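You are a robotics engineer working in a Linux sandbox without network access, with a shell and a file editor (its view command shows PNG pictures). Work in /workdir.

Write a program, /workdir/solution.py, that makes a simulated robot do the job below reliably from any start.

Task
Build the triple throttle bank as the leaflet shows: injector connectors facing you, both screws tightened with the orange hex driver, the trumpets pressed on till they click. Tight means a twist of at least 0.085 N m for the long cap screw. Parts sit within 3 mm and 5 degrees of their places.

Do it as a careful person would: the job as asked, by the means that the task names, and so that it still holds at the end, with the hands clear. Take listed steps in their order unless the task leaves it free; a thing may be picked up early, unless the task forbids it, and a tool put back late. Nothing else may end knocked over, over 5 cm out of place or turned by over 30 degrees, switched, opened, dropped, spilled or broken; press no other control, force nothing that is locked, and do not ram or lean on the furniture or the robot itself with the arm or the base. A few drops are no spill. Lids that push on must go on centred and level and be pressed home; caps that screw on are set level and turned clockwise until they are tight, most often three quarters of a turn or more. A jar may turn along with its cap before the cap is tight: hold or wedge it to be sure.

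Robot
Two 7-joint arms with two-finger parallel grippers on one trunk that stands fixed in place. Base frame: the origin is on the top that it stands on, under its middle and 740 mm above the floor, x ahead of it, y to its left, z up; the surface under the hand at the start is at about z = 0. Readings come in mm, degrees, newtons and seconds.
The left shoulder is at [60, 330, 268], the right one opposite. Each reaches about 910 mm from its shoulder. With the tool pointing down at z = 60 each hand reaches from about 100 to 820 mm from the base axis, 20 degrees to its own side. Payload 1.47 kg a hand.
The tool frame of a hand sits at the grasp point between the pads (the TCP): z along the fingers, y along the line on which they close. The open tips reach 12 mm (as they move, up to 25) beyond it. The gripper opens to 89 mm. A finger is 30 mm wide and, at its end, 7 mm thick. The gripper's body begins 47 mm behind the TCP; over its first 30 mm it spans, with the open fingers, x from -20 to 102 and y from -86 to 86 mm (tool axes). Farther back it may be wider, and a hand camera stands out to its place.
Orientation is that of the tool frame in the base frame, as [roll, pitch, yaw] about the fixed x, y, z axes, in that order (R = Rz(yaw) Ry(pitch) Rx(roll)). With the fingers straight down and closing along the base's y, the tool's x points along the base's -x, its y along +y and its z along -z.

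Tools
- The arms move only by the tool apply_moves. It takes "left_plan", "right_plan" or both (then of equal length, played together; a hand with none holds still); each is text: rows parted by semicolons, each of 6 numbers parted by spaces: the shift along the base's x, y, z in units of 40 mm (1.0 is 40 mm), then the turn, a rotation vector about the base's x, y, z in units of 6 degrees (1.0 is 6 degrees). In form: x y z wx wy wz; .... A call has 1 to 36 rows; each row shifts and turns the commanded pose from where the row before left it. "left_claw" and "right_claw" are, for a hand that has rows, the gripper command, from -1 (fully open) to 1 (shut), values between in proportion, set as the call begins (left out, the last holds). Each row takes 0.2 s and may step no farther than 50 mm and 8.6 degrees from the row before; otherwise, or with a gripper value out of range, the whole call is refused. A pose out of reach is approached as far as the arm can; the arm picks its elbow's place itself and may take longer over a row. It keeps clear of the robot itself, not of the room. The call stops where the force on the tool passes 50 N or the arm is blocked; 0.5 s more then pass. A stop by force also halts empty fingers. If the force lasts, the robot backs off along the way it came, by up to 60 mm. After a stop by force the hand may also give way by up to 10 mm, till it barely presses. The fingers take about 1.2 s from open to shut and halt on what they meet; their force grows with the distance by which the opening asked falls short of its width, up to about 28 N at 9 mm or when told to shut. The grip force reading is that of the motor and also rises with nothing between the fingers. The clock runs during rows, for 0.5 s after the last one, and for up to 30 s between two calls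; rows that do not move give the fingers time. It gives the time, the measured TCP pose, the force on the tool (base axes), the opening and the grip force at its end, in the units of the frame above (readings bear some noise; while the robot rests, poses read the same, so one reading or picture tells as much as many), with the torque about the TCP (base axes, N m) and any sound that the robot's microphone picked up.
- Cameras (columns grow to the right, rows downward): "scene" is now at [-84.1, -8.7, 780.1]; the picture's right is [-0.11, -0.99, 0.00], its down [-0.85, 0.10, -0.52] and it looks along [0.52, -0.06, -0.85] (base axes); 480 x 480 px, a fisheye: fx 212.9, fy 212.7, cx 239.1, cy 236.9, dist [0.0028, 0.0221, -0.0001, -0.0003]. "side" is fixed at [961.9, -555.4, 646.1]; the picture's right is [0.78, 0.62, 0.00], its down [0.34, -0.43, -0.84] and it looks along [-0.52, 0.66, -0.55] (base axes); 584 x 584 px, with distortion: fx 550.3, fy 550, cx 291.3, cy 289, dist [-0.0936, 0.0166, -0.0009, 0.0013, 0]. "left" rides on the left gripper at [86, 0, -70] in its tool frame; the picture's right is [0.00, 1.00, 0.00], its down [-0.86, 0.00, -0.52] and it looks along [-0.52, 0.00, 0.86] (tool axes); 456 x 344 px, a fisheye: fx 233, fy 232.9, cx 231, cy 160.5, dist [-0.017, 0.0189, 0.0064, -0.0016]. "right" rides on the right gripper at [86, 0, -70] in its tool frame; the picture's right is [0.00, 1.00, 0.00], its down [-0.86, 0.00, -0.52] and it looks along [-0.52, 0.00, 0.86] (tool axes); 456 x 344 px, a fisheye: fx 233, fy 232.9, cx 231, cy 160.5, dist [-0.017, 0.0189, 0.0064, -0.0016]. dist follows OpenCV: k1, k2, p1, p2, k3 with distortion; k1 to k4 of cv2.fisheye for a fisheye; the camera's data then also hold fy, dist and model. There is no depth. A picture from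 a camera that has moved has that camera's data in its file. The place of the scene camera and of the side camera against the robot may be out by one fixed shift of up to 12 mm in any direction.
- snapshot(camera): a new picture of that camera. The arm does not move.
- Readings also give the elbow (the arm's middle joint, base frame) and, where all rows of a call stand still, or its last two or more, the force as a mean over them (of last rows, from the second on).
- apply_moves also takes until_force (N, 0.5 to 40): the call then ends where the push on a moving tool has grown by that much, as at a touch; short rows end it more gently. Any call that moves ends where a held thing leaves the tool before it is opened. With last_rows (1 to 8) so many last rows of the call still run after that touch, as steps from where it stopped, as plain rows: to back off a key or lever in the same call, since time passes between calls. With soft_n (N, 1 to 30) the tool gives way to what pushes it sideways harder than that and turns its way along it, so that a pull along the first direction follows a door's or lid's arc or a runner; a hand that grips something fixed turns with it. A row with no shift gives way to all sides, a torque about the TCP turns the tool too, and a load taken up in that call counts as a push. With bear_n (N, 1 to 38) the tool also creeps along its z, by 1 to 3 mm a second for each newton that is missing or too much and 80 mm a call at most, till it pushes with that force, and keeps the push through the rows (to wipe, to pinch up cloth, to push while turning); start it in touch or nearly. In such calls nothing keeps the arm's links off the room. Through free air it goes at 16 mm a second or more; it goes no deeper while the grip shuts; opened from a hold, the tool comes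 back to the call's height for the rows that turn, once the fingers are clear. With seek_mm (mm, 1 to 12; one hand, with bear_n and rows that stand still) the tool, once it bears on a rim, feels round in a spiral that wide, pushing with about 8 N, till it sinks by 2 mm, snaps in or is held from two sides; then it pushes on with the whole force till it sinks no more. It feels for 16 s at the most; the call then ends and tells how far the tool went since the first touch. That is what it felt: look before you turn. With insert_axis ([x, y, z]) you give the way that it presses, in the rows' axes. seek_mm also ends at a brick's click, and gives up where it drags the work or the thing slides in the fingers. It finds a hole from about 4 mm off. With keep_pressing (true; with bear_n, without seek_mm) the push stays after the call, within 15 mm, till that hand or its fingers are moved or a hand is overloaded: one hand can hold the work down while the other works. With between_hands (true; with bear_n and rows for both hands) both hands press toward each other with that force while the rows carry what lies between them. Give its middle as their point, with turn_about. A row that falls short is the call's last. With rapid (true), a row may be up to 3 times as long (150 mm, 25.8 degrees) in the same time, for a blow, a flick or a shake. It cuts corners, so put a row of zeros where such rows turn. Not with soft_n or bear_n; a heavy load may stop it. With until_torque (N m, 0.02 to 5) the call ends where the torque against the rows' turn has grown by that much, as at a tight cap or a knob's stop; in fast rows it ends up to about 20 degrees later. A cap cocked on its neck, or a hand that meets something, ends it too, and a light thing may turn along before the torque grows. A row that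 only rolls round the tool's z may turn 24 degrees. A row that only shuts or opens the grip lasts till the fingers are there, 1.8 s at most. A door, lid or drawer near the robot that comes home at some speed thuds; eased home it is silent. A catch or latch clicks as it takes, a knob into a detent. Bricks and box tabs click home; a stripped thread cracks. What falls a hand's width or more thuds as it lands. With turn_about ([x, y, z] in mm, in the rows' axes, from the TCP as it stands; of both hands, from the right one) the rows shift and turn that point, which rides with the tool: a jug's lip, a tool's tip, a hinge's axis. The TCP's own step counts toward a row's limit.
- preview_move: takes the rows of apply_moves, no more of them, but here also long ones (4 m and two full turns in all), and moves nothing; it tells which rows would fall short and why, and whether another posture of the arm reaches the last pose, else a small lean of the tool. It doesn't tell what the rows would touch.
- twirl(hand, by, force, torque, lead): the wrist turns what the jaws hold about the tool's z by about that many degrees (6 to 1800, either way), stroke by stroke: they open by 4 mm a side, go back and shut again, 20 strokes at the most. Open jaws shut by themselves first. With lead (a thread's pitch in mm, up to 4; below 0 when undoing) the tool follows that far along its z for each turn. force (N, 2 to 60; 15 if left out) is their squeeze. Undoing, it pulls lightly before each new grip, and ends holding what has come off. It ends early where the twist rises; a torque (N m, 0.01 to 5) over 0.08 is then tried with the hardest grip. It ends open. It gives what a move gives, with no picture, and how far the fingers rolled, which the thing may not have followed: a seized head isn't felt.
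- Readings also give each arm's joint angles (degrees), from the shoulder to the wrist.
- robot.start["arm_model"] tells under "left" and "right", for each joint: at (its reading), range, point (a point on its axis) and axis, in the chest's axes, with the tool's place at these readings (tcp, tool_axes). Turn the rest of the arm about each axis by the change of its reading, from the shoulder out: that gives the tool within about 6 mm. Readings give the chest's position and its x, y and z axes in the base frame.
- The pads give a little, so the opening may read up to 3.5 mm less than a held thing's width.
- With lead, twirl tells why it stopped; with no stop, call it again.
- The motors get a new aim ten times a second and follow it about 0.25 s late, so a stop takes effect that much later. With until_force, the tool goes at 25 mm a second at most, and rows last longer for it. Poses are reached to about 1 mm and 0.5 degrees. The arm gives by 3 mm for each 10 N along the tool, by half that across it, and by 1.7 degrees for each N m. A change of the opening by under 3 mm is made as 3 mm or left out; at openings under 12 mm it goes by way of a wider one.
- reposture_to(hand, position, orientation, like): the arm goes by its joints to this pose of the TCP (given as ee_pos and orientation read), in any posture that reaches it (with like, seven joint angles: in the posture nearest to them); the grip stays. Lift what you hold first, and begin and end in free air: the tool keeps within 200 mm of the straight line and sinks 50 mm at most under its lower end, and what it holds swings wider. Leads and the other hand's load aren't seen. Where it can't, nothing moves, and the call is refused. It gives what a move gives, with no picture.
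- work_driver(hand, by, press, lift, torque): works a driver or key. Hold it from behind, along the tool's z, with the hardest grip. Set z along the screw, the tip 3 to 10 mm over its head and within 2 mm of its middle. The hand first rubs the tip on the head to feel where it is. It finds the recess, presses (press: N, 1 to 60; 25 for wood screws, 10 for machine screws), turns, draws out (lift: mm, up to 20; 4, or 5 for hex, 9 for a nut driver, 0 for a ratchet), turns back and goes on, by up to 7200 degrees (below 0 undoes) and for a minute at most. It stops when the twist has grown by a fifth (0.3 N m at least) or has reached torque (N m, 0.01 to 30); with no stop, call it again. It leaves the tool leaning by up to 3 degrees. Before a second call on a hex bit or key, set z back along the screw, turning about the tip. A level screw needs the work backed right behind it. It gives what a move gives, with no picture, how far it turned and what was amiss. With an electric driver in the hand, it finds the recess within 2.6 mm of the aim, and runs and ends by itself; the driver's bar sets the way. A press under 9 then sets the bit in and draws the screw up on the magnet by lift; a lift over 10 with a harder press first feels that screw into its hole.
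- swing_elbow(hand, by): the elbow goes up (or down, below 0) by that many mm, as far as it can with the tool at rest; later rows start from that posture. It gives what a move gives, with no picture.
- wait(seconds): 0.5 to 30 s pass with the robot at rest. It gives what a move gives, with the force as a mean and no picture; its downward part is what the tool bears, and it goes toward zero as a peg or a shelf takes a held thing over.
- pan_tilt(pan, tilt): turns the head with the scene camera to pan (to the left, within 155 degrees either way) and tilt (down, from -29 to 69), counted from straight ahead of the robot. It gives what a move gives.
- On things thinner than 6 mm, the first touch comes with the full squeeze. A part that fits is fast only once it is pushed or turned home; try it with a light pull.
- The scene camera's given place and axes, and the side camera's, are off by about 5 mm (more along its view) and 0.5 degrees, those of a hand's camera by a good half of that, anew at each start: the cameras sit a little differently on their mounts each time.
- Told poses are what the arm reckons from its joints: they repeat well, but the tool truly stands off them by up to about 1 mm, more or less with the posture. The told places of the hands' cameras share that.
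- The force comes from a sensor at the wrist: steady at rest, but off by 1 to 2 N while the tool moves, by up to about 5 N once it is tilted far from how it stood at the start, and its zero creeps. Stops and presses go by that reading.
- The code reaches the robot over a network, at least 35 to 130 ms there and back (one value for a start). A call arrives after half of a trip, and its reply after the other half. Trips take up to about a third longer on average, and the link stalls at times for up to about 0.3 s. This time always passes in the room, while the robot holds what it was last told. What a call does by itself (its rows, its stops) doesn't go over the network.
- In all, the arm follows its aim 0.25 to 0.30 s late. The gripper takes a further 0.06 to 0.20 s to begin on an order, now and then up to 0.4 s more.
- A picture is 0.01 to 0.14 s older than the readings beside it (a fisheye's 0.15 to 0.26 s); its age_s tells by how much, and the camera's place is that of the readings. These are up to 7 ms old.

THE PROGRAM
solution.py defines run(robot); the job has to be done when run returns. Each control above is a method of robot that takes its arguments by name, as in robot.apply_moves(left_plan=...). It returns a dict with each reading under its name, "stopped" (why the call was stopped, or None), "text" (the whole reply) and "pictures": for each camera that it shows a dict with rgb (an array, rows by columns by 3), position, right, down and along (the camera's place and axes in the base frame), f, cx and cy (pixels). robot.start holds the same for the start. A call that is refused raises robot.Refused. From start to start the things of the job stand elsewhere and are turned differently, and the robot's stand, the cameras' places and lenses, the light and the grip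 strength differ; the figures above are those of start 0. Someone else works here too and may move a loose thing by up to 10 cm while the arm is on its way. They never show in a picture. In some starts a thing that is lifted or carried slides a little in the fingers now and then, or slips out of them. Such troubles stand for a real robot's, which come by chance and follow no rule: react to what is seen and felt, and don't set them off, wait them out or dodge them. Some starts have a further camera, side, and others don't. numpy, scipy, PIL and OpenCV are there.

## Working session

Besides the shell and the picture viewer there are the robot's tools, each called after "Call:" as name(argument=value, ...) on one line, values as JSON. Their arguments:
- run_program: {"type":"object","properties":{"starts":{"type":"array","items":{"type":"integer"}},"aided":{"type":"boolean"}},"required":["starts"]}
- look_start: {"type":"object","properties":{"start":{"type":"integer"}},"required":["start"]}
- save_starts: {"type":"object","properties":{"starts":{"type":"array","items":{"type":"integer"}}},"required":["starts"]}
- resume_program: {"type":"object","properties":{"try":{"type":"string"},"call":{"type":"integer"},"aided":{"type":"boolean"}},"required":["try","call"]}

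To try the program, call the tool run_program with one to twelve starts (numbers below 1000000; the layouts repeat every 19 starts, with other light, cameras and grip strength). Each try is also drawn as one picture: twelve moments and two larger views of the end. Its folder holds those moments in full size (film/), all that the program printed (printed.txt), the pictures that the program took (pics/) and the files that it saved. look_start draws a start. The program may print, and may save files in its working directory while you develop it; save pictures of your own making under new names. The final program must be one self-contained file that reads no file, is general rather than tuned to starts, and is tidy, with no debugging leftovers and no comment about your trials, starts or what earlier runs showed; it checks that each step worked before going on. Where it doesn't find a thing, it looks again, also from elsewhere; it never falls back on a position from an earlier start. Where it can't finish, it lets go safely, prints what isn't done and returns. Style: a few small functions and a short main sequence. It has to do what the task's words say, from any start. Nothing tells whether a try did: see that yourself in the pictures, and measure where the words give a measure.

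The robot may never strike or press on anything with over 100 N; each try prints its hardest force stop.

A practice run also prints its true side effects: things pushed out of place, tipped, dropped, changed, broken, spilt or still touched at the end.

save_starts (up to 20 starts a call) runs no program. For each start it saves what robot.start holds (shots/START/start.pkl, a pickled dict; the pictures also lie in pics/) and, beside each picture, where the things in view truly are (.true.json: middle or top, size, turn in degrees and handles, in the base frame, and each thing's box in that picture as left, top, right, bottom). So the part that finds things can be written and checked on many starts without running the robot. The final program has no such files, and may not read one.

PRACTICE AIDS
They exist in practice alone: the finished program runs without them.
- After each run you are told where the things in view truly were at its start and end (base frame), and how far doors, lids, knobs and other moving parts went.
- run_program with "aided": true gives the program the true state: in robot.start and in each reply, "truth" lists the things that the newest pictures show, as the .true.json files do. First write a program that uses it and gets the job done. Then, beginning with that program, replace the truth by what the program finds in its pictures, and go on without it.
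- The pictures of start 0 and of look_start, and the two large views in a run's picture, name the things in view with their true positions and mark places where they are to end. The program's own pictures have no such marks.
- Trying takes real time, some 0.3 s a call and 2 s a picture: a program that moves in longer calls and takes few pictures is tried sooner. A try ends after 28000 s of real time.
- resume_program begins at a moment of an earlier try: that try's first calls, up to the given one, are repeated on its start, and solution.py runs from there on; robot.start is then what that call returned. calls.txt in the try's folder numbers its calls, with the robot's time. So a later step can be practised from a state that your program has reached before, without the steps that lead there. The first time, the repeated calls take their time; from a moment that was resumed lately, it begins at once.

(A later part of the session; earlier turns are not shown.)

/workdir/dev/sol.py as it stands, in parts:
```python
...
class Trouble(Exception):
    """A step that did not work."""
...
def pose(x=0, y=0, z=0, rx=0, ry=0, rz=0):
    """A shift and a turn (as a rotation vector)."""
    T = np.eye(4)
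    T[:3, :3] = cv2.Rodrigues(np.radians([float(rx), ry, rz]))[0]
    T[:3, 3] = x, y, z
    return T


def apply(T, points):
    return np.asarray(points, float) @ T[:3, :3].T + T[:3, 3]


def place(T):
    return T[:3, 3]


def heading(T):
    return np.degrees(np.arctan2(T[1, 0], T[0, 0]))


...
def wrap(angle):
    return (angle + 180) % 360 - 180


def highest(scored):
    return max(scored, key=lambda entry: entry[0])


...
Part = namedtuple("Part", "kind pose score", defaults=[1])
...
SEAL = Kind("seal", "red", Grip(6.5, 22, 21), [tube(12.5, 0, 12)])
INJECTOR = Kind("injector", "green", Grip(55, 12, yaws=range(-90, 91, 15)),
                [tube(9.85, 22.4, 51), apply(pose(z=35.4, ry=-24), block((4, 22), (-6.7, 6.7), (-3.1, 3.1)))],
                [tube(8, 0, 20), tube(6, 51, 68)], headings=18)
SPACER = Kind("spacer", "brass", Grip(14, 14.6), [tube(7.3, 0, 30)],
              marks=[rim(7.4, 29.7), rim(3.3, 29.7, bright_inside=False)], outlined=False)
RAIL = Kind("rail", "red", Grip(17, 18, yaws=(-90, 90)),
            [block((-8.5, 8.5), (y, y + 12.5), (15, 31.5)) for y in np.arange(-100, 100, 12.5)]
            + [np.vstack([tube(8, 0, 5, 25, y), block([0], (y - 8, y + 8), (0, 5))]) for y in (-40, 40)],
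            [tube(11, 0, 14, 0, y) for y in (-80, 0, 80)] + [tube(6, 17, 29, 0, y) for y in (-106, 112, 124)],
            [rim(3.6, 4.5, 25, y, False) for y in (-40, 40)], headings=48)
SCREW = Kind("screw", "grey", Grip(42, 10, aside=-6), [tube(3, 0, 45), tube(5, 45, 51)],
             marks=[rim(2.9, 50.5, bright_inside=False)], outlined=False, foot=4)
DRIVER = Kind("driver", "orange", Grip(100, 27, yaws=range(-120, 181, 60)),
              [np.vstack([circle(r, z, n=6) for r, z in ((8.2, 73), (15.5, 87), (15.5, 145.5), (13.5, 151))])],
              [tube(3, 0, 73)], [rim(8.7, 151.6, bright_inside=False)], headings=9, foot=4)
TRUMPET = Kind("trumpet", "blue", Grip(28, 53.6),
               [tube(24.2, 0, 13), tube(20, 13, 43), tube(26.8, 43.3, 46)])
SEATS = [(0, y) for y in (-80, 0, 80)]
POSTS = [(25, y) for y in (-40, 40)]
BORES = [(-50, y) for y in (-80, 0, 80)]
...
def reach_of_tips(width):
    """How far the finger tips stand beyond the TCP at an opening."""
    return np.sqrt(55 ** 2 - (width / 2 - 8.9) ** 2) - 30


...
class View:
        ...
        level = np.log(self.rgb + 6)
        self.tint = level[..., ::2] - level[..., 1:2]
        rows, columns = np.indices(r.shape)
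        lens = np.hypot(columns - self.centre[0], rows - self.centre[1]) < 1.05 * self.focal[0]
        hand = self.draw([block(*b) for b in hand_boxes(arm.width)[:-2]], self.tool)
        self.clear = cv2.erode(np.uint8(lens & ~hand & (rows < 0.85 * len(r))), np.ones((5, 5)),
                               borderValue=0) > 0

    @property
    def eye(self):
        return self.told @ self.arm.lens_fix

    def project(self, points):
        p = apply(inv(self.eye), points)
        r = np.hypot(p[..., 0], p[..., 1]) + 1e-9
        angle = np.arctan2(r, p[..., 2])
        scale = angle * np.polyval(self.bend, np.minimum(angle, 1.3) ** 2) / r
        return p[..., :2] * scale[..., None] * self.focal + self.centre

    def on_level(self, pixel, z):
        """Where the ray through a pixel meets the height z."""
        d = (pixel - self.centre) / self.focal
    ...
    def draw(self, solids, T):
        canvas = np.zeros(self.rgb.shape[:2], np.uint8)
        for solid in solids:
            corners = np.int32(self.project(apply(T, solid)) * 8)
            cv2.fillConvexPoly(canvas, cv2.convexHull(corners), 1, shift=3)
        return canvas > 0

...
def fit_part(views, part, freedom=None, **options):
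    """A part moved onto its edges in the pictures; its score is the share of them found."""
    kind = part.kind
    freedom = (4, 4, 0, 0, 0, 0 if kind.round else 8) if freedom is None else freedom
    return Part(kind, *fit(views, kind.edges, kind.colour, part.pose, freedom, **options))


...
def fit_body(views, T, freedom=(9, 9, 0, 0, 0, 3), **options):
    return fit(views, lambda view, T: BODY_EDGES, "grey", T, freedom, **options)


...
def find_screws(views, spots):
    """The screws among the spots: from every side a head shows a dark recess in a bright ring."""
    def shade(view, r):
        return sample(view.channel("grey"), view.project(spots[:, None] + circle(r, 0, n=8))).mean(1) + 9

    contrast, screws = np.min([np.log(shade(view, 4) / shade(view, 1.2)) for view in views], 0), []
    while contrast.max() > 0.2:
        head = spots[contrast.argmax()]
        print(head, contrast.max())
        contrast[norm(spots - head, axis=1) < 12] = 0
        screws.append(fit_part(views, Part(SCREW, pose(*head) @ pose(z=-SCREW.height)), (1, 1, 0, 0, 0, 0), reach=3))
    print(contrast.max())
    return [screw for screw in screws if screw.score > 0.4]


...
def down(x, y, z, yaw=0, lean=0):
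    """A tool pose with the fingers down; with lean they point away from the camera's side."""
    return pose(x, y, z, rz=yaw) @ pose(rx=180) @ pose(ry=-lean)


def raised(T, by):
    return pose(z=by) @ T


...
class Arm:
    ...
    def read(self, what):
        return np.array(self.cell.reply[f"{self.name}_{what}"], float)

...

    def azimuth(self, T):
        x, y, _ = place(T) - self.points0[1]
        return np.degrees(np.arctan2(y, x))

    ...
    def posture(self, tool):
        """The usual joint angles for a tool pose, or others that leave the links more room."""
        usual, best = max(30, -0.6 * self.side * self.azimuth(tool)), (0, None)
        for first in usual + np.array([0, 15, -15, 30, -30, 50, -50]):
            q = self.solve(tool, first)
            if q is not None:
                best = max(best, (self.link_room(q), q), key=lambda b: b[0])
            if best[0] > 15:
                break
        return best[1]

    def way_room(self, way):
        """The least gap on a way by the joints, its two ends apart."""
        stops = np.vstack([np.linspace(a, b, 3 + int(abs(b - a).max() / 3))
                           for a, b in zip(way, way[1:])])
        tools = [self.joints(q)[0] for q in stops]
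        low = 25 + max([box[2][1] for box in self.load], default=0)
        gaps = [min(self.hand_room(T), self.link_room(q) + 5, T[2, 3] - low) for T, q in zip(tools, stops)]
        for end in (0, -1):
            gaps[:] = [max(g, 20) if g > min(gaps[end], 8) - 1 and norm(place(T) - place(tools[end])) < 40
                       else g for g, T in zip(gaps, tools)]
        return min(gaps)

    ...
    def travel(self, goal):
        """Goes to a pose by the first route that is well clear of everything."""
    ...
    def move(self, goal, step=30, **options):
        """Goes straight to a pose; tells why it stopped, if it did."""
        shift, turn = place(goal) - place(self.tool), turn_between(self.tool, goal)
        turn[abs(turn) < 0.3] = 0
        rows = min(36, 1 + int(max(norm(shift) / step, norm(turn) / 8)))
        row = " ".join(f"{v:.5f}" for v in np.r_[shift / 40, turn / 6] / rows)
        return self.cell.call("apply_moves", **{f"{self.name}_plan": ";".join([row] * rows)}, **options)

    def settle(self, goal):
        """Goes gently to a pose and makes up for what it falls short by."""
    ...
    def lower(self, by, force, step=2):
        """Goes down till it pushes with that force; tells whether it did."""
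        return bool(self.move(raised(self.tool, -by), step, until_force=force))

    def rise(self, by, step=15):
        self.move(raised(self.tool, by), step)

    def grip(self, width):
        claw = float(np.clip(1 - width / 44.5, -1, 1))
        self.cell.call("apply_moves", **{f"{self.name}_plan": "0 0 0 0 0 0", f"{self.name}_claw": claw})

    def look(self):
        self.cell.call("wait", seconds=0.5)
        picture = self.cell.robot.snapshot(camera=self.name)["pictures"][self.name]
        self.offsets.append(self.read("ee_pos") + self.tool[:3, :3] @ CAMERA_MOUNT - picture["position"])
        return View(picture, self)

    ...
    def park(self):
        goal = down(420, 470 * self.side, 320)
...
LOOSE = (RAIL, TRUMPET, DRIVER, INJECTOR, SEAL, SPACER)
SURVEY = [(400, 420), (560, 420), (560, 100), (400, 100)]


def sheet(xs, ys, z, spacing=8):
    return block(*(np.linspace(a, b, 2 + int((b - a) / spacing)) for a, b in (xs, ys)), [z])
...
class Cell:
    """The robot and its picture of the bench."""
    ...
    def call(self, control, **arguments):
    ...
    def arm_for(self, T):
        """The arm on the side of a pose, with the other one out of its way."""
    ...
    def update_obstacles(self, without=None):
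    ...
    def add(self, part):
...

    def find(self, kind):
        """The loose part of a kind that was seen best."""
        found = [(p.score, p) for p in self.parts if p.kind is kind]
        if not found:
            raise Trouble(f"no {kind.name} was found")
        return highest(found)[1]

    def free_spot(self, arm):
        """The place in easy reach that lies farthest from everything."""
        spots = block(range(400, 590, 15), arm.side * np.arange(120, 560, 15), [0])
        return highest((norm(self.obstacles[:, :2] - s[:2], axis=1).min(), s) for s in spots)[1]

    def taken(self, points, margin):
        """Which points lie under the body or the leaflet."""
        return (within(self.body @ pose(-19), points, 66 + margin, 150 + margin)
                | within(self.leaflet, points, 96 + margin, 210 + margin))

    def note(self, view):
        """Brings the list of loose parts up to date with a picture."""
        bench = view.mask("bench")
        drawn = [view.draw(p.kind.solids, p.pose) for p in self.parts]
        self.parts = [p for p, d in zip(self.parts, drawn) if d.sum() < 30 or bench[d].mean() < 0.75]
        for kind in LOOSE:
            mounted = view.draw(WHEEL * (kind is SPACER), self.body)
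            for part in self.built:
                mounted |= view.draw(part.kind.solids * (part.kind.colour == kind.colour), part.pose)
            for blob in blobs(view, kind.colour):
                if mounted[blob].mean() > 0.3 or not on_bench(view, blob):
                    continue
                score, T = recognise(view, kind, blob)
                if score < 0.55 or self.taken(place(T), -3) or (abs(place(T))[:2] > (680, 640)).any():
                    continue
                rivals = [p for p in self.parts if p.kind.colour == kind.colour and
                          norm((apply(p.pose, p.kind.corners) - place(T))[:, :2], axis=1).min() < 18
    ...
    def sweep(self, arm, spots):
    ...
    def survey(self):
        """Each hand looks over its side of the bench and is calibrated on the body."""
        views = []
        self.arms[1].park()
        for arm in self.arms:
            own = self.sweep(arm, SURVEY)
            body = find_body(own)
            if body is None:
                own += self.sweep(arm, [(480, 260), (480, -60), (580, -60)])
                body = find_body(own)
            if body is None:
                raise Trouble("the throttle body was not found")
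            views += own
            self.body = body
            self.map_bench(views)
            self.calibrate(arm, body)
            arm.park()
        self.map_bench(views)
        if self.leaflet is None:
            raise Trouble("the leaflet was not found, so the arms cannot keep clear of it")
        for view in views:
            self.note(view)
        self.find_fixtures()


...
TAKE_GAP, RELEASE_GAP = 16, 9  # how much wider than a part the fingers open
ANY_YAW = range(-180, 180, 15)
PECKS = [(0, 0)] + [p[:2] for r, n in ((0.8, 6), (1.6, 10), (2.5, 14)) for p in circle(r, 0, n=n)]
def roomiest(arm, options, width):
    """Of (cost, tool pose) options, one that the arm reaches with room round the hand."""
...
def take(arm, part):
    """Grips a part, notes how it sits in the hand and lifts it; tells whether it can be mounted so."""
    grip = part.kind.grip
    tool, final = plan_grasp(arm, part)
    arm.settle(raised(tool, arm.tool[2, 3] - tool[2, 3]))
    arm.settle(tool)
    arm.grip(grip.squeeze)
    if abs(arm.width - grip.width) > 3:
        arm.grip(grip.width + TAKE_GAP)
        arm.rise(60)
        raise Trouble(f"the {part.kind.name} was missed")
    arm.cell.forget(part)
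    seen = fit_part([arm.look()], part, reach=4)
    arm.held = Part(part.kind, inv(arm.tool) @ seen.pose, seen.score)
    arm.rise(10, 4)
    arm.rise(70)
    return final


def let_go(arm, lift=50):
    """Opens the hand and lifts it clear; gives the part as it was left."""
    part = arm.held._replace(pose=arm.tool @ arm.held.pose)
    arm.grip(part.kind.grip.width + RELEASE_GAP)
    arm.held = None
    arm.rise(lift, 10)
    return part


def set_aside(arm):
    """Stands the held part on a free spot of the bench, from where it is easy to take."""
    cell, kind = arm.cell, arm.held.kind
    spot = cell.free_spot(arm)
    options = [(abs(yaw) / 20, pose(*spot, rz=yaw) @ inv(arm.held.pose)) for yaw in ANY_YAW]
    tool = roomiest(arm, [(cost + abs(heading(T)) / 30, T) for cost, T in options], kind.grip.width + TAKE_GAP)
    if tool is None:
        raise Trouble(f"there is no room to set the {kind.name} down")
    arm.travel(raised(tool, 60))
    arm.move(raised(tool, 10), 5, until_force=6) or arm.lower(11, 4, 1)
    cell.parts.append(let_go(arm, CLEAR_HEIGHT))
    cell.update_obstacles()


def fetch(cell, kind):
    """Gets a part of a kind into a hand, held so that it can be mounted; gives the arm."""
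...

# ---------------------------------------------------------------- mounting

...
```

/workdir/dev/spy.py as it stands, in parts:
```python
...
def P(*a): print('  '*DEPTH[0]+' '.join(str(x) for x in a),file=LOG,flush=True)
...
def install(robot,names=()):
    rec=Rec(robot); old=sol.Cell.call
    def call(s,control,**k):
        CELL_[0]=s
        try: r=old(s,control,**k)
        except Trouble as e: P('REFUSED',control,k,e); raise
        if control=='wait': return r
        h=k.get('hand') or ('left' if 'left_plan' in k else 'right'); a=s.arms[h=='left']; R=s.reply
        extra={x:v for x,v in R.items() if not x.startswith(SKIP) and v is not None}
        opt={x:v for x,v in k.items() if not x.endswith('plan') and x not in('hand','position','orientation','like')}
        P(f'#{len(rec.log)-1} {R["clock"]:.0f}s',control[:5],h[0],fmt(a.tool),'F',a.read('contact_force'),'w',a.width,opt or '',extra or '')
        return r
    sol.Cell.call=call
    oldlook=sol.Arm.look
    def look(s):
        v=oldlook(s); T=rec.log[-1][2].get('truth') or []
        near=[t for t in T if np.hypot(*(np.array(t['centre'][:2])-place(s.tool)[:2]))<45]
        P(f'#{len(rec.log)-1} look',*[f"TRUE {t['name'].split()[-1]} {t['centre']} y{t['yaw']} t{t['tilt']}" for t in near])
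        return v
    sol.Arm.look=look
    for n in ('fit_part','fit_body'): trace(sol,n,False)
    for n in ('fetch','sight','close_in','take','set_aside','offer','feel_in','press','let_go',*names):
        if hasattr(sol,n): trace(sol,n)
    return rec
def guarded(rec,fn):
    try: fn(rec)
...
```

```bash
cd /workdir && python3 - <<'E'
s=open('src/d_search.py').read()
s=s.replace("        print(head, contrast.max())\n","").replace("    print(contrast.max())\n","").replace("> 0.2:\n        head","> 0.25:\n        head")
open('src/d_search.py','w').write(s)

s=open('src/e_arm.py').read()
s=s.replace('''        usual, best = max(30, -0.6 * self.side * self.azimuth(tool)), (0, None)
''','''        least = 55 if self.held and self.held.kind is DRIVER else 30  # driving swings the shoulder inward
        usual, best = max(least, -0.6 * self.side * self.azimuth(tool)), (0, None)
''')
s=s.replace("low = 25 + max([box[2][1] for box in self.load], default=0)","low = 55 + max([box[2][1] for box in self.load], default=25)")
s=s.replace('''    def azimuth(self''','''    @property
    def carried(self):
        """The held part, in the base frame."""
        return self.held._replace(pose=self.tool @ self.held.pose)

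    def azimuth(self''')
open('src/e_arm.py','w').write(s)

s=open('src/f_cell.py').read()
a=s.index('    def find(self');b=s.index('    def free_spot')
s=s[:a]+'''    def find(self, kind):
        """The loose part of a kind that was seen best; it is searched for if none is known."""
        for _ in self.searches(kind):
            found = [(p.score, p) for p in self.parts if p.kind is kind]
            if found:
                return highest(found)[1]
        raise Trouble(f"no {kind.name} was found")

    def searches(self, kind):
        """Looks for a kind of part from one place after another."""
        yield
        if kind is SCREW:
            for fixture in sorted(self.fixtures, key=lambda f: abs(max(f.size) - SCREW_BLOCK)):
                yield self.scan_for_screws(fixture)
        for x, y in SURVEY + SECOND_SURVEY:
            for arm in self.arms:
                yield self.note(self.sweep(self.arm_for(pose(y=arm.side)), [(x, y)])[0])

    def scan_for_screws(self, fixture):
        arm, views = self.arm_for(fixture.pose), []
        arm.grip(89)
        for yaw in (-60, 0, 60):
            try:
                arm.travel(down(*place(fixture.pose)[:2], 120, yaw))
                views.append(arm.look())
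            except Trouble:
                continue
        if len(views) > 1:
            spots = sheet(*np.outer(fixture.size, (-0.5, 0.5)), SCREW.height + 4, 0.8)
            self.parts += find_screws(views, apply(fixture.pose, spots))
            self.update_obstacles()

'''+s[b:]
s=s.replace('''(400, 100)]
''','''(400, 100)]
SECOND_SURVEY = [(480, 260), (480, -60), (580, -60), (480, 560), (320, 380)]
SCREW_BLOCK = 105  # the length of the block that the screws stand in
''',1).replace('[(480, 260), (480, -60), (580, -60)])','SECOND_SURVEY[:3])')
open('src/f_cell.py','w').write(s)

s=open('src/g_handling.py').read()
s=s[:s.index('# ---------------------------------------------------------------- mounting')]
s=s.replace("part = arm.held._replace(pose=arm.tool @ arm.held.pose)","part = arm.carried").replace("arm.travel(raised(tool, 60))","arm.travel(raised(tool, 80))")
open('src/g_handling.py','w').write(s)
E
cat > src/h_steps.py <<'E'
# ---------------------------------------------------------------- mounting

def check_hold(arm, view):
    """Makes sure that the held part is still in the fingers."""
    fit_part([view], arm.carried, (2, 0.5, 2, 0, 3, 0), axes=view.tool, reach=5)
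    if abs(arm.width - arm.held.kind.grip.width) > 3:
        name, arm.held = arm.held.kind.name, None
        raise Trouble(f"the {name} slipped out of the fingers")


def body_seen(arm, view):
    """The body's pose as the arm sees it in its present posture."""
    for part in arm.cell.built + ([arm.carried] if arm.held else []):
        view.clear &= ~view.draw([*part.kind.solids, *part.kind.extra], part.pose)
    body, share = fit_body([view], arm.body, (1.5, 1.5, 0, 0, 0, 0.3), reach=4)
    return body if share > 0.3 else arm.body


def offer(arm, home, depth):
    """Holds the part over its place on the body; gives the tool pose that would bring it home."""
    kind = arm.held.kind
    yaws = [0] if kind in (INJECTOR, RAIL) else ANY_YAW
    tools = [arm.body @ home @ pose(rz=yaw) @ inv(arm.held.pose) for yaw in yaws]
    tool = roomiest(arm, [(abs(heading(T)) / 30, T) for T in tools], kind.grip.width + RELEASE_GAP)
    if tool is None:
        raise Trouble(f"there is no room to mount the {kind.name}")
    arm.travel(raised(tool, depth + 40))
    arm.settle(raised(tool, depth + 10))
    view = arm.look()
    check_hold(arm, view)
    return body_seen(arm, view) @ inv(arm.body) @ tool


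def feel_in(arm, tool, depth, spare, force=6):
    """Lowers the held part, trying round about, till it sinks to within spare of the tool pose."""
    for shift in PECKS:
        arm.settle(raised(pose(*shift) @ tool, depth + 2.5))
        arm.lower(depth + 4, force, 1.5)
        if arm.tool[2, 3] - tool[2, 3] < spare:
            return
        arm.rise(tool[2, 3] + depth + 2.5 - arm.tool[2, 3], 5)
    raise Trouble(f"the {arm.held.kind.name} does not go in")


def press(arm, top, force):
    """Presses with the finger tips on a part whose top is at a height; gives their height then."""
    reach = reach_of_tips(arm.width)
    arm.lower(arm.tool[2, 3] - reach - top + force / 2 + 6, force, 1.5)
    return arm.tool[2, 3] - reach


def confirm(arm, kind, home):
    """Looks whether a part sits in its place, and notes it as built."""
    part = Part(kind, arm.body @ home)
    seen = fit_part([arm.look()], part, (0.7, 0.7, 3, 0, 0, 0 if kind.round else 5), reach=5)
    arm.cell.add(part)


def fit_loosely(cell, kind, home, depth):
    arm = fetch(cell, kind)
    feel_in(arm, offer(arm, home, depth), depth, 2)
    let_go(arm, 40)
    confirm(arm, kind, home)


def fit_seal(cell, at):
    arm, home = fetch(cell, SEAL), pose(*at, 45)
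    feel_in(arm, offer(arm, home, 4), 4, 9, 4)
    let_go(arm, 14)
    arm.grip(0)
    for force in (22, 30, 38):
        press(arm, 57, force)
        arm.rise(8)
        top = press(arm, 57, 4)
        arm.rise(8)
        if top < 57.5:
            break
    arm.rise(32)
    confirm(arm, SEAL, home)


def fit_injector(cell, at):
    fit_loosely(cell, INJECTOR, pose(*at, 35), 22)


def fit_spacer(cell, at):
    fit_loosely(cell, SPACER, pose(*at, 60), 6)


def fit_rail(cell, at):
    fit_loosely(cell, RAIL, pose(*at, 90), 13)


def fit_screw(cell, at):
    fit_loosely(cell, SCREW, pose(*at, 56.5), 38.5)


def twist(arm):
    """Turns the driver on by small steps till the wrist feels the wanted twist; gives the twist."""
    arm.rise(-2)
    for _ in range(8):
        arm.move(arm.tool @ pose(rz=3))
        felt = arm.read("wrist_torque")[2]
        if felt > TWIST:
            break
    arm.move(arm.tool @ pose(rz=-2))
    return felt


TWIST = 0.17


def tighten(cell, at):
    arm = next((a for a in cell.arms if a.held), None) or fetch(cell, DRIVER)
    arm.settle(raised(offer(arm, pose(*at, 107.5), 0), 4))
    for _ in range(8):
        stopped = cell.call("work_driver", hand=arm.name, by=3600, press=10, lift=5, torque=TWIST - 0.03)
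        tip = place(arm.carried.pose)
        if stopped:
            break
        upright = down(0, 0, 0, heading(arm.tool))
        arm.move(pose(*(tip - place(upright @ arm.held.pose))) @ upright)
    tight = stopped and tip[2] < 100 and twist(arm) > TWIST
    arm.rise(15, 3)
    arm.rise(35)
    if not tight:
        raise Trouble(f"the screw is not tight ({stopped})")


def return_driver(cell, stand):
    arm = next(a for a in cell.arms if a.held)
    tool = cell.stand @ inv(arm.held.pose)
    arm.travel(raised(tool, 80))
    check_hold(arm, arm.look())
    feel_in(arm, tool, 50, 2)
    cell.parts.append(let_go(arm, 90))
    cell.update_obstacles()


def face_connector(cell, at):
    """Looks which way an injector's connector points, and sets it straight between the fingers."""
    arm = cell.arm_for(pose(y=1))
    home = arm.body @ pose(*at, 35)
    pinch = home @ down(29, 0, 38 + reach_of_tips(13.5))
    arm.grip(26)
    arm.travel(raised(pinch, 60))
    for attempt in range(3):
        view = arm.look()
        body = body_seen(arm, arm.look())
        seen = fit_part([view], Part(INJECTOR, body @ pose(*at, 35)), (0.7, 0.7, 0.3, 0, 0, 9), reach=5)
        if abs(heading(inv(body) @ seen.pose)) < 2 and attempt:
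            return
        arm.settle(raised(body @ inv(arm.body) @ pinch, 25))
        arm.settle(body @ inv(arm.body) @ pinch)
        arm.grip(10)
        arm.grip(26)
        arm.rise(60)


def fit_trumpet(cell, at):
    arm, home = fetch(cell, TRUMPET), pose(*at, 75)
    feel_in(arm, offer(arm, home, 8.5), 8.5, 3.5)
    arm.lower(14, 22, 1)
    clicked = "snap" in str(cell.reply.get("heard"))
    let_go(arm, 30)
    for force in (24, 30, 36, 40):
        if clicked:
            break
        arm.grip(44)
        press(arm, 122, force)
        clicked = "snap" in str(cell.reply.get("heard"))
        arm.rise(12)
    confirm(arm, TRUMPET, home)
    if not clicked:
        raise Trouble("the trumpet did not click")


STEPS = [(fit_seal, SEATS), (fit_injector, SEATS), (fit_spacer, POSTS), (fit_rail, [(0, 0)]),
         (fit_screw, POSTS), (tighten, POSTS), (return_driver, [None]), (face_connector, SEATS),
         (fit_trumpet, BORES)]


def run(robot):
    cell = Cell(robot)
    cell.survey()
    for step, places in STEPS:
        for at in places:
            step(cell, at)
    for arm in cell.arms:
        arm.park()
E
python3 - <<'E'
s=open('/workdir/src/g_handling.py').read()
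s=s.replace('''    arm.rise(10, 4)
''','''    if part.kind is DRIVER:
        arm.cell.stand = seen.pose
    arm.rise(10, 4)
''')
open('/workdir/src/g_handling.py','w').write(s)
s=open('/workdir/dev/spy.py').read()
s=s.replace('''        P(f'#{len(rec.log)-1} look',*[''','''        if s.held:
            k=s.held.kind; C=s.carried.pose; mid=apply(C,{'injector':(7,0,34),'rail':(11,11.5,16)}.get(k.name,(0,0,k.height/2)))
            c=[t for t in T if t['name'].endswith(k.name)]
            if c:
                t=min(c,key=lambda t:norm(t['centre']-mid))
                P(f'#{len(rec.log)-1} HELD',k.name,'err(tool)',(t['centre']-mid)@s.tool[:3,:3],'tilt',t['tilt'],'dyaw',round(wrap(t['yaw']-90-heading(C))) if not k.round else '','w',s.width)
                return v
        near=[t for t in near if np.hypot(*(np.array(t['centre'][:2])-place(s.tool)[:2]))<30]
        P(f'#{len(rec.log)-1} look',*[''')
s=s.replace("'press','let_go',*names","'press','let_go','confirm','twist','face_connector',*names")
s=s.replace("    return rec\n","    if hasattr(sol,'STEPS'): sol.STEPS[:]=[(getattr(sol,f.__name__),*r) for f,*r in sol.STEPS]\n    return rec\n")
open('/workdir/dev/spy.py','w').write(s)
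E
cat > solution.py <<'E'
import sys; sys.path.insert(0,'/workdir/dev')
import sol, spy
def run(robot): spy.guarded(spy.install(robot),sol.run)
E
python3 dev/build.py
```

```text
(no output)
```

Call:
run_program(starts=[0,1,3,10], aided=true)

```text
start 0: the program ran to its end; ended at 950 s after 601 calls; force stops 1, the hardest at 50 N; side effects: bank driver is still touched; picture: runs/024_start0/film.png
truly, at the start (base frame, mm): seat seal middle [520.0, -141.0, 6.0], turned 170.0 degrees; rail injector middle [486.0, -298.0, 34.0], turned 125.0 degrees; seat seal middle [526.0, -53.0, 6.0], turned -125.0 degrees; rail injector middle [448.0, -90.0, 34.0], turned 101.0 degrees; seat seal middle [607.0, -121.0, 6.0], turned 161.0 degrees; rail injector middle [300.0, -252.0, 34.0], turned -69.0 degrees; rail spacer middle [560.0, 48.0, 15.0], turned -28.0 degrees; rail spacer middle [385.0, -102.0, 15.0], turned -65.0 degrees; fuel rail middle [617.0, 83.0, 16.0], turned 91.0 degrees; long cap screw middle [490.0, 303.0, 30.0], turned 90.0 degrees; long cap screw middle [490.0, 347.0, 30.0], turned 90.0 degrees; intake trumpet middle [409.0, 280.0, 23.0], turned 95.0 degrees; intake trumpet middle [471.0, 534.0, 23.0], turned 142.0 degrees; intake trumpet middle [527.0, 221.0, 23.0], turned -44.0 degrees; triple bank leaflet middle [227.0, 3.0, 133.0], turned 83.0 degrees; large hex driver middle [570.0, 425.0, 80.0], turned 90.0 degrees
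truly, at the end (base frame, mm): seat seal middle [450.0, 155.0, 51.0], turned 155.0 degrees; rail injector middle [457.0, 75.0, 70.0], turned 92.0 degrees; seat seal middle [450.0, 75.0, 52.0], turned -159.0 degrees; rail injector middle [457.0, -5.0, 69.0], turned 91.0 degrees; seat seal middle [450.0, -5.0, 51.0], turned 160.0 degrees; rail injector middle [457.0, 155.0, 69.0], turned 87.0 degrees; rail spacer middle [475.0, 35.0, 75.0], turned -14.0 degrees; rail spacer middle [475.0, 115.0, 75.0], turned -155.0 degrees; fuel rail middle [462.0, 87.0, 106.0], turned 90.0 degrees; long cap screw middle [475.0, 115.0, 82.0], turned 63.0 degrees; long cap screw middle [475.0, 35.0, 76.0], turned 74.0 degrees; intake trumpet middle [409.0, 280.0, 23.0], turned 95.0 degrees; intake trumpet middle [471.0, 534.0, 23.0], turned 142.0 degrees; intake trumpet middle [527.0, 221.0, 23.0], turned -44.0 degrees; large hex driver middle [486.0, 119.0, 213.0], turned 59.0 degrees; triple bank leaflet middle [227.0, 3.0, 133.0], turned 83.0 degrees
at)
    ~~~~^^^^^^^^^^
  File "/workdir/dev/sol.py", line 1081, in tighten
    raise Trouble(f"the screw is not tight ({stopped})")
sol.Trouble: the screw is not tight (the bit has slid off the head)

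start 1: the program ran to its end; ended at 419 s after 365 calls; force stops 1, the hardest at 50 N; side effects: bank injector3 is still touched; picture: runs/024_start1/film.png
truly, at the start (base frame, mm): seat seal middle [559.0, -392.0, 6.0], turned -163.0 degrees; rail injector middle [199.0, -340.0, 34.0], turned -175.0 degrees; seat seal middle [447.0, -214.0, 6.0], turned -64.0 degrees; rail injector middle [353.0, -325.0, 34.0], turned 162.0 degrees; seat seal middle [554.0, -96.0, 6.0], turned -162.0 degrees; rail injector middle [529.0, -513.0, 34.0], turned 79.0 degrees; rail spacer middle [588.0, -13.0, 15.0], turned 142.0 degrees; rail spacer middle [437.0, -439.0, 15.0], turned 24.0 degrees; fuel rail middle [497.0, 147.0, 16.0], turned 176.0 degrees; long cap screw middle [490.0, 203.0, 30.0], turned 90.0 degrees; long cap screw middle [490.0, 247.0, 30.0], turned 90.0 degrees; intake trumpet middle [333.0, -104.0, 23.0], turned 3.0 degrees; intake trumpet middle [405.0, 250.0, 23.0], turned -159.0 degrees; intake trumpet middle [241.0, 312.0, 23.0], turned 142.0 degrees; large hex driver middle [570.0, 325.0, 80.0], turned 90.0 degrees; triple bank leaflet middle [162.0, -16.0, 133.0], turned 89.0 degrees
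truly, at the end (base frame, mm): seat seal middle [451.0, -25.0, 51.0], turned 180.0 degrees; rail injector middle [199.0, -340.0, 34.0], turned -175.0 degrees; seat seal middle [450.0, 55.0, 51.0], turned -154.0 degrees; rail injector middle [353.0, -325.0, 34.0], turned 162.0 degrees; seat seal middle [451.0, -105.0, 52.0], turned -136.0 degrees; rail injector middle [448.0, -105.0, 93.0], turned 103.0 degrees; rail spacer middle [588.0, -13.0, 15.0], turned 142.0 degrees; rail spacer middle [437.0, -439.0, 15.0], turned 24.0 degrees; fuel rail middle [497.0, 147.0, 16.0], turned 176.0 degrees; long cap screw middle [490.0, 203.0, 30.0], turned 90.0 degrees; long cap screw middle [490.0, 247.0, 30.0], turned 90.0 degrees; intake trumpet middle [333.0, -104.0, 23.0], turned 3.0 degrees; intake trumpet middle [405.0, 250.0, 23.0], turned -159.0 degrees; intake trumpet middle [241.0, 312.0, 23.0], turned 142.0 degrees; large hex driver middle [570.0, 325.0, 80.0], turned 90.0 degrees; triple bank leaflet middle [162.0, -16.0, 133.0], turned 89.0 degrees
n g
    try: r=f(*a,**k)
           ~^^^^^^^^
  File "/workdir/dev/sol.py", line 996, in feel_in
    raise Trouble(f"the {arm.held.kind.name} does not go in")
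sol.Trouble: the injector does not go in

start 3: the program ran to its end; ended at 179 s after 136 calls; force stops 0; side effects: none; picture: runs/024_start3/film.png
truly, at the start (base frame, mm): seat seal middle [451.0, -241.0, 6.0], turned 105.0 degrees; rail injector middle [497.0, -150.0, 34.0], turned -72.0 degrees; seat seal middle [587.0, -240.0, 6.0], turned 65.0 degrees; rail injector middle [539.0, -432.0, 34.0], turned -89.0 degrees; seat seal middle [345.0, -168.0, 6.0], turned -84.0 degrees; rail injector middle [538.0, -200.0, 34.0], turned 153.0 degrees; rail spacer middle [505.0, 16.0, 15.0], turned -158.0 degrees; rail spacer middle [457.0, -200.0, 15.0], turned 83.0 degrees; fuel rail middle [593.0, 4.0, 16.0], turned 101.0 degrees; long cap screw middle [490.0, 203.0, 30.0], turned 90.0 degrees; long cap screw middle [490.0, 247.0, 30.0], turned 90.0 degrees; intake trumpet middle [480.0, 342.0, 23.0], turned -141.0 degrees; intake trumpet middle [315.0, 335.0, 23.0], turned -102.0 degrees; intake trumpet middle [569.0, 183.0, 23.0], turned -147.0 degrees; large hex driver middle [570.0, 325.0, 80.0], turned 90.0 degrees; triple bank leaflet middle [195.0, 41.0, 133.0], turned 97.0 degrees
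truly, at the end (base frame, mm): seat seal middle [450.0, -25.0, 51.0], turned 74.0 degrees; rail injector middle [497.0, -150.0, 34.0], turned -72.0 degrees; seat seal middle [450.0, -105.0, 51.0], turned 80.0 degrees; rail injector middle [539.0, -432.0, 34.0], turned -89.0 degrees; seat seal middle [345.0, -168.0, 6.0], turned -84.0 degrees; rail injector middle [538.0, -200.0, 34.0], turned 153.0 degrees; rail spacer middle [505.0, 16.0, 15.0], turned -158.0 degrees; rail spacer middle [457.0, -200.0, 15.0], turned 83.0 degrees; fuel rail middle [593.0, 4.0, 16.0], turned 101.0 degrees; long cap screw middle [490.0, 203.0, 30.0], turned 90.0 degrees; long cap screw middle [490.0, 247.0, 30.0], turned 90.0 degrees; intake trumpet middle [480.0, 342.0, 23.0], turned -141.0 degrees; intake trumpet middle [315.0, 335.0, 23.0], turned -102.0 degrees; intake trumpet middle [569.0, 183.0, 23.0], turned -147.0 degrees; triple bank leaflet middle [195.0, 41.0, 133.0], turned 97.0 degrees; large hex driver middle [570.0, 325.0, 80.0], turned 90.0 degrees
 "/workdir/dev/sol.py", line 857, in plan_grasp
    raise Trouble(f"the {part.kind.name} at {place(part.pose)[:2].round()} cannot be reached")
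sol.Trouble: the seal at [ 346. -168.] cannot be reached

start 10: the program ran to its end; ended at 378 s after 307 calls; force stops 1, the hardest at 50 N; side effects: none; picture: runs/024_start10/film.png
truly, at the start (base frame, mm): seat seal middle [541.0, -240.0, 6.0], turned -88.0 degrees; rail injector middle [249.0, -178.0, 34.0], turned 154.0 degrees; seat seal middle [193.0, -354.0, 6.0], turned 89.0 degrees; rail injector middle [498.0, -17.0, 34.0], turned -68.0 degrees; seat seal middle [569.0, -290.0, 6.0], turned -114.0 degrees; rail injector middle [300.0, -314.0, 34.0], turned -60.0 degrees; rail spacer middle [573.0, -333.0, 15.0], turned 56.0 degrees; rail spacer middle [501.0, -461.0, 15.0], turned -169.0 degrees; fuel rail middle [604.0, -3.0, 16.0], turned 88.0 degrees; long cap screw middle [490.0, 203.0, 30.0], turned 90.0 degrees; long cap screw middle [490.0, 247.0, 30.0], turned 90.0 degrees; intake trumpet middle [598.0, 170.0, 23.0], turned 25.0 degrees; intake trumpet middle [412.0, 244.0, 23.0], turned 167.0 degrees; intake trumpet middle [361.0, 462.0, 23.0], turned -47.0 degrees; large hex driver middle [570.0, 325.0, 80.0], turned 90.0 degrees; triple bank leaflet middle [232.0, 81.0, 133.0], turned 91.0 degrees
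truly, at the end (base frame, mm): seat seal middle [450.0, -25.0, 51.0], turned -85.0 degrees; rail injector middle [457.0, -24.0, 69.0], turned 93.0 degrees; seat seal middle [450.0, 55.0, 51.0], turned 119.0 degrees; rail injector middle [457.0, -105.0, 69.0], turned 92.0 degrees; seat seal middle [450.0, -105.0, 51.0], turned -57.0 degrees; rail injector middle [300.0, -314.0, 34.0], turned -60.0 degrees; rail spacer middle [573.0, -333.0, 15.0], turned 56.0 degrees; rail spacer middle [501.0, -461.0, 15.0], turned -169.0 degrees; fuel rail middle [604.0, -3.0, 16.0], turned 88.0 degrees; long cap screw middle [490.0, 203.0, 30.0], turned 90.0 degrees; long cap screw middle [490.0, 247.0, 30.0], turned 90.0 degrees; intake trumpet middle [598.0, 170.0, 23.0], turned 25.0 degrees; intake trumpet middle [412.0, 244.0, 23.0], turned 167.0 degrees; intake trumpet middle [361.0, 462.0, 23.0], turned -47.0 degrees; triple bank leaflet middle [219.0, 89.0, 133.0], turned 88.0 degrees; large hex driver middle [570.0, 325.0, 80.0], turned 90.0 degrees
 File "/workdir/dev/sol.py", line 565, in travel
    raise Trouble(f"the {self.name} hand has no free way to {place(goal).round()}")
sol.Trouble: the right hand has no free way to [ 304. -310.  223.]
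```

```bash
cd /workdir; for d in runs/024*; do echo $d; grep "HELD\|^ *! " $d/trace.txt | cut -c1-120 | awk 'NR%2==0 || /!/' ; done; du -sh runs; df -h /workdir | tail -1
```

```text
runs/024_start0
  #154 HELD seal err(tool) [-0.1  0.1  0.2] tilt 0 dyaw  w 22.0
  #249 HELD injector err(tool) [ 0.  -0.1 -0.6] tilt 0 dyaw 1 w 12.0
  #321 HELD injector err(tool) [-1.3 -0.3 -0.7] tilt 0 dyaw -3 w 11.6
  #393 HELD spacer err(tool) [ 1.1  0.  -0.3] tilt 0 dyaw  w 14.8
  #492 HELD screw err(tool) [ 2.  -0.6 -0.1] tilt 1 dyaw  w 9.7
  #560 HELD driver err(tool) [ 0.9 -0.4 -0.6] tilt 0 dyaw -29 w 26.8
runs/024_start1
  #135 HELD seal err(tool) [-0.5 -0.  -0. ] tilt 0 dyaw  w 22.0
  #222 HELD injector err(tool) [-3.2 -0.3  5.8] tilt 5 dyaw 1 w 12.1
  ! feel_in the injector does not go in
runs/024_start10
  #138 HELD seal err(tool) [ 0.  -0.7  0.1] tilt 0 dyaw  w 22.0
  #249 HELD injector err(tool) [-0.  -0.1  0.4] tilt 0 dyaw 2 w 12.0
    ! sight the right hand has no free way to [ 304. -310.  223.]
  ! fetch the right hand has no free way to [ 304. -310.  223.]
runs/024_start3
  #116 HELD seal err(tool) [-0.6 -1.5 -0. ] tilt 0 dyaw  w 22.0
    ! sight the seal at [ 346. -168.] cannot be reached
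  ! fetch the seal at [ 346. -168.] cannot be reached
788M	runs
/dev/vda        252G  2.3G   79G   3% /
```

```bash
cd /workdir && wc -l src/*.py dev/*.py && cat solution.py
```

```text
    71 src/a_geometry.py
    79 src/b_things.py
   183 src/c_vision.py
    79 src/d_search.py
   204 src/e_arm.py
   201 src/f_cell.py
   137 src/g_handling.py
   190 src/h_steps.py
     2 dev/build.py
    34 dev/exp.py
    53 dev/fitbody.py
    24 dev/kin.py
    19 dev/lay.py
    15 dev/mont.py
    56 dev/off.py
    26 dev/rec.py
     8 dev/show.py
  1144 dev/sol.py
    82 dev/spy.py
    15 dev/t1.py
    13 dev/t10.py
    13 dev/t11.py
     7 dev/t12.py
    43 dev/t13.py
     3 dev/t14.py
    12 dev/t2.py
    25 dev/t3.py
    13 dev/t4.py
    28 dev/t5.py
    19 dev/t6.py
    20 dev/t7.py
    14 dev/t8.py
     8 dev/t9.py
    72 dev/vis.py
    59 dev/xlib.py
  2971 total
import sys; sys.path.insert(0,'/workdir/dev')
import sol, spy
def run(robot): spy.guarded(spy.install(robot),sol.run)
```

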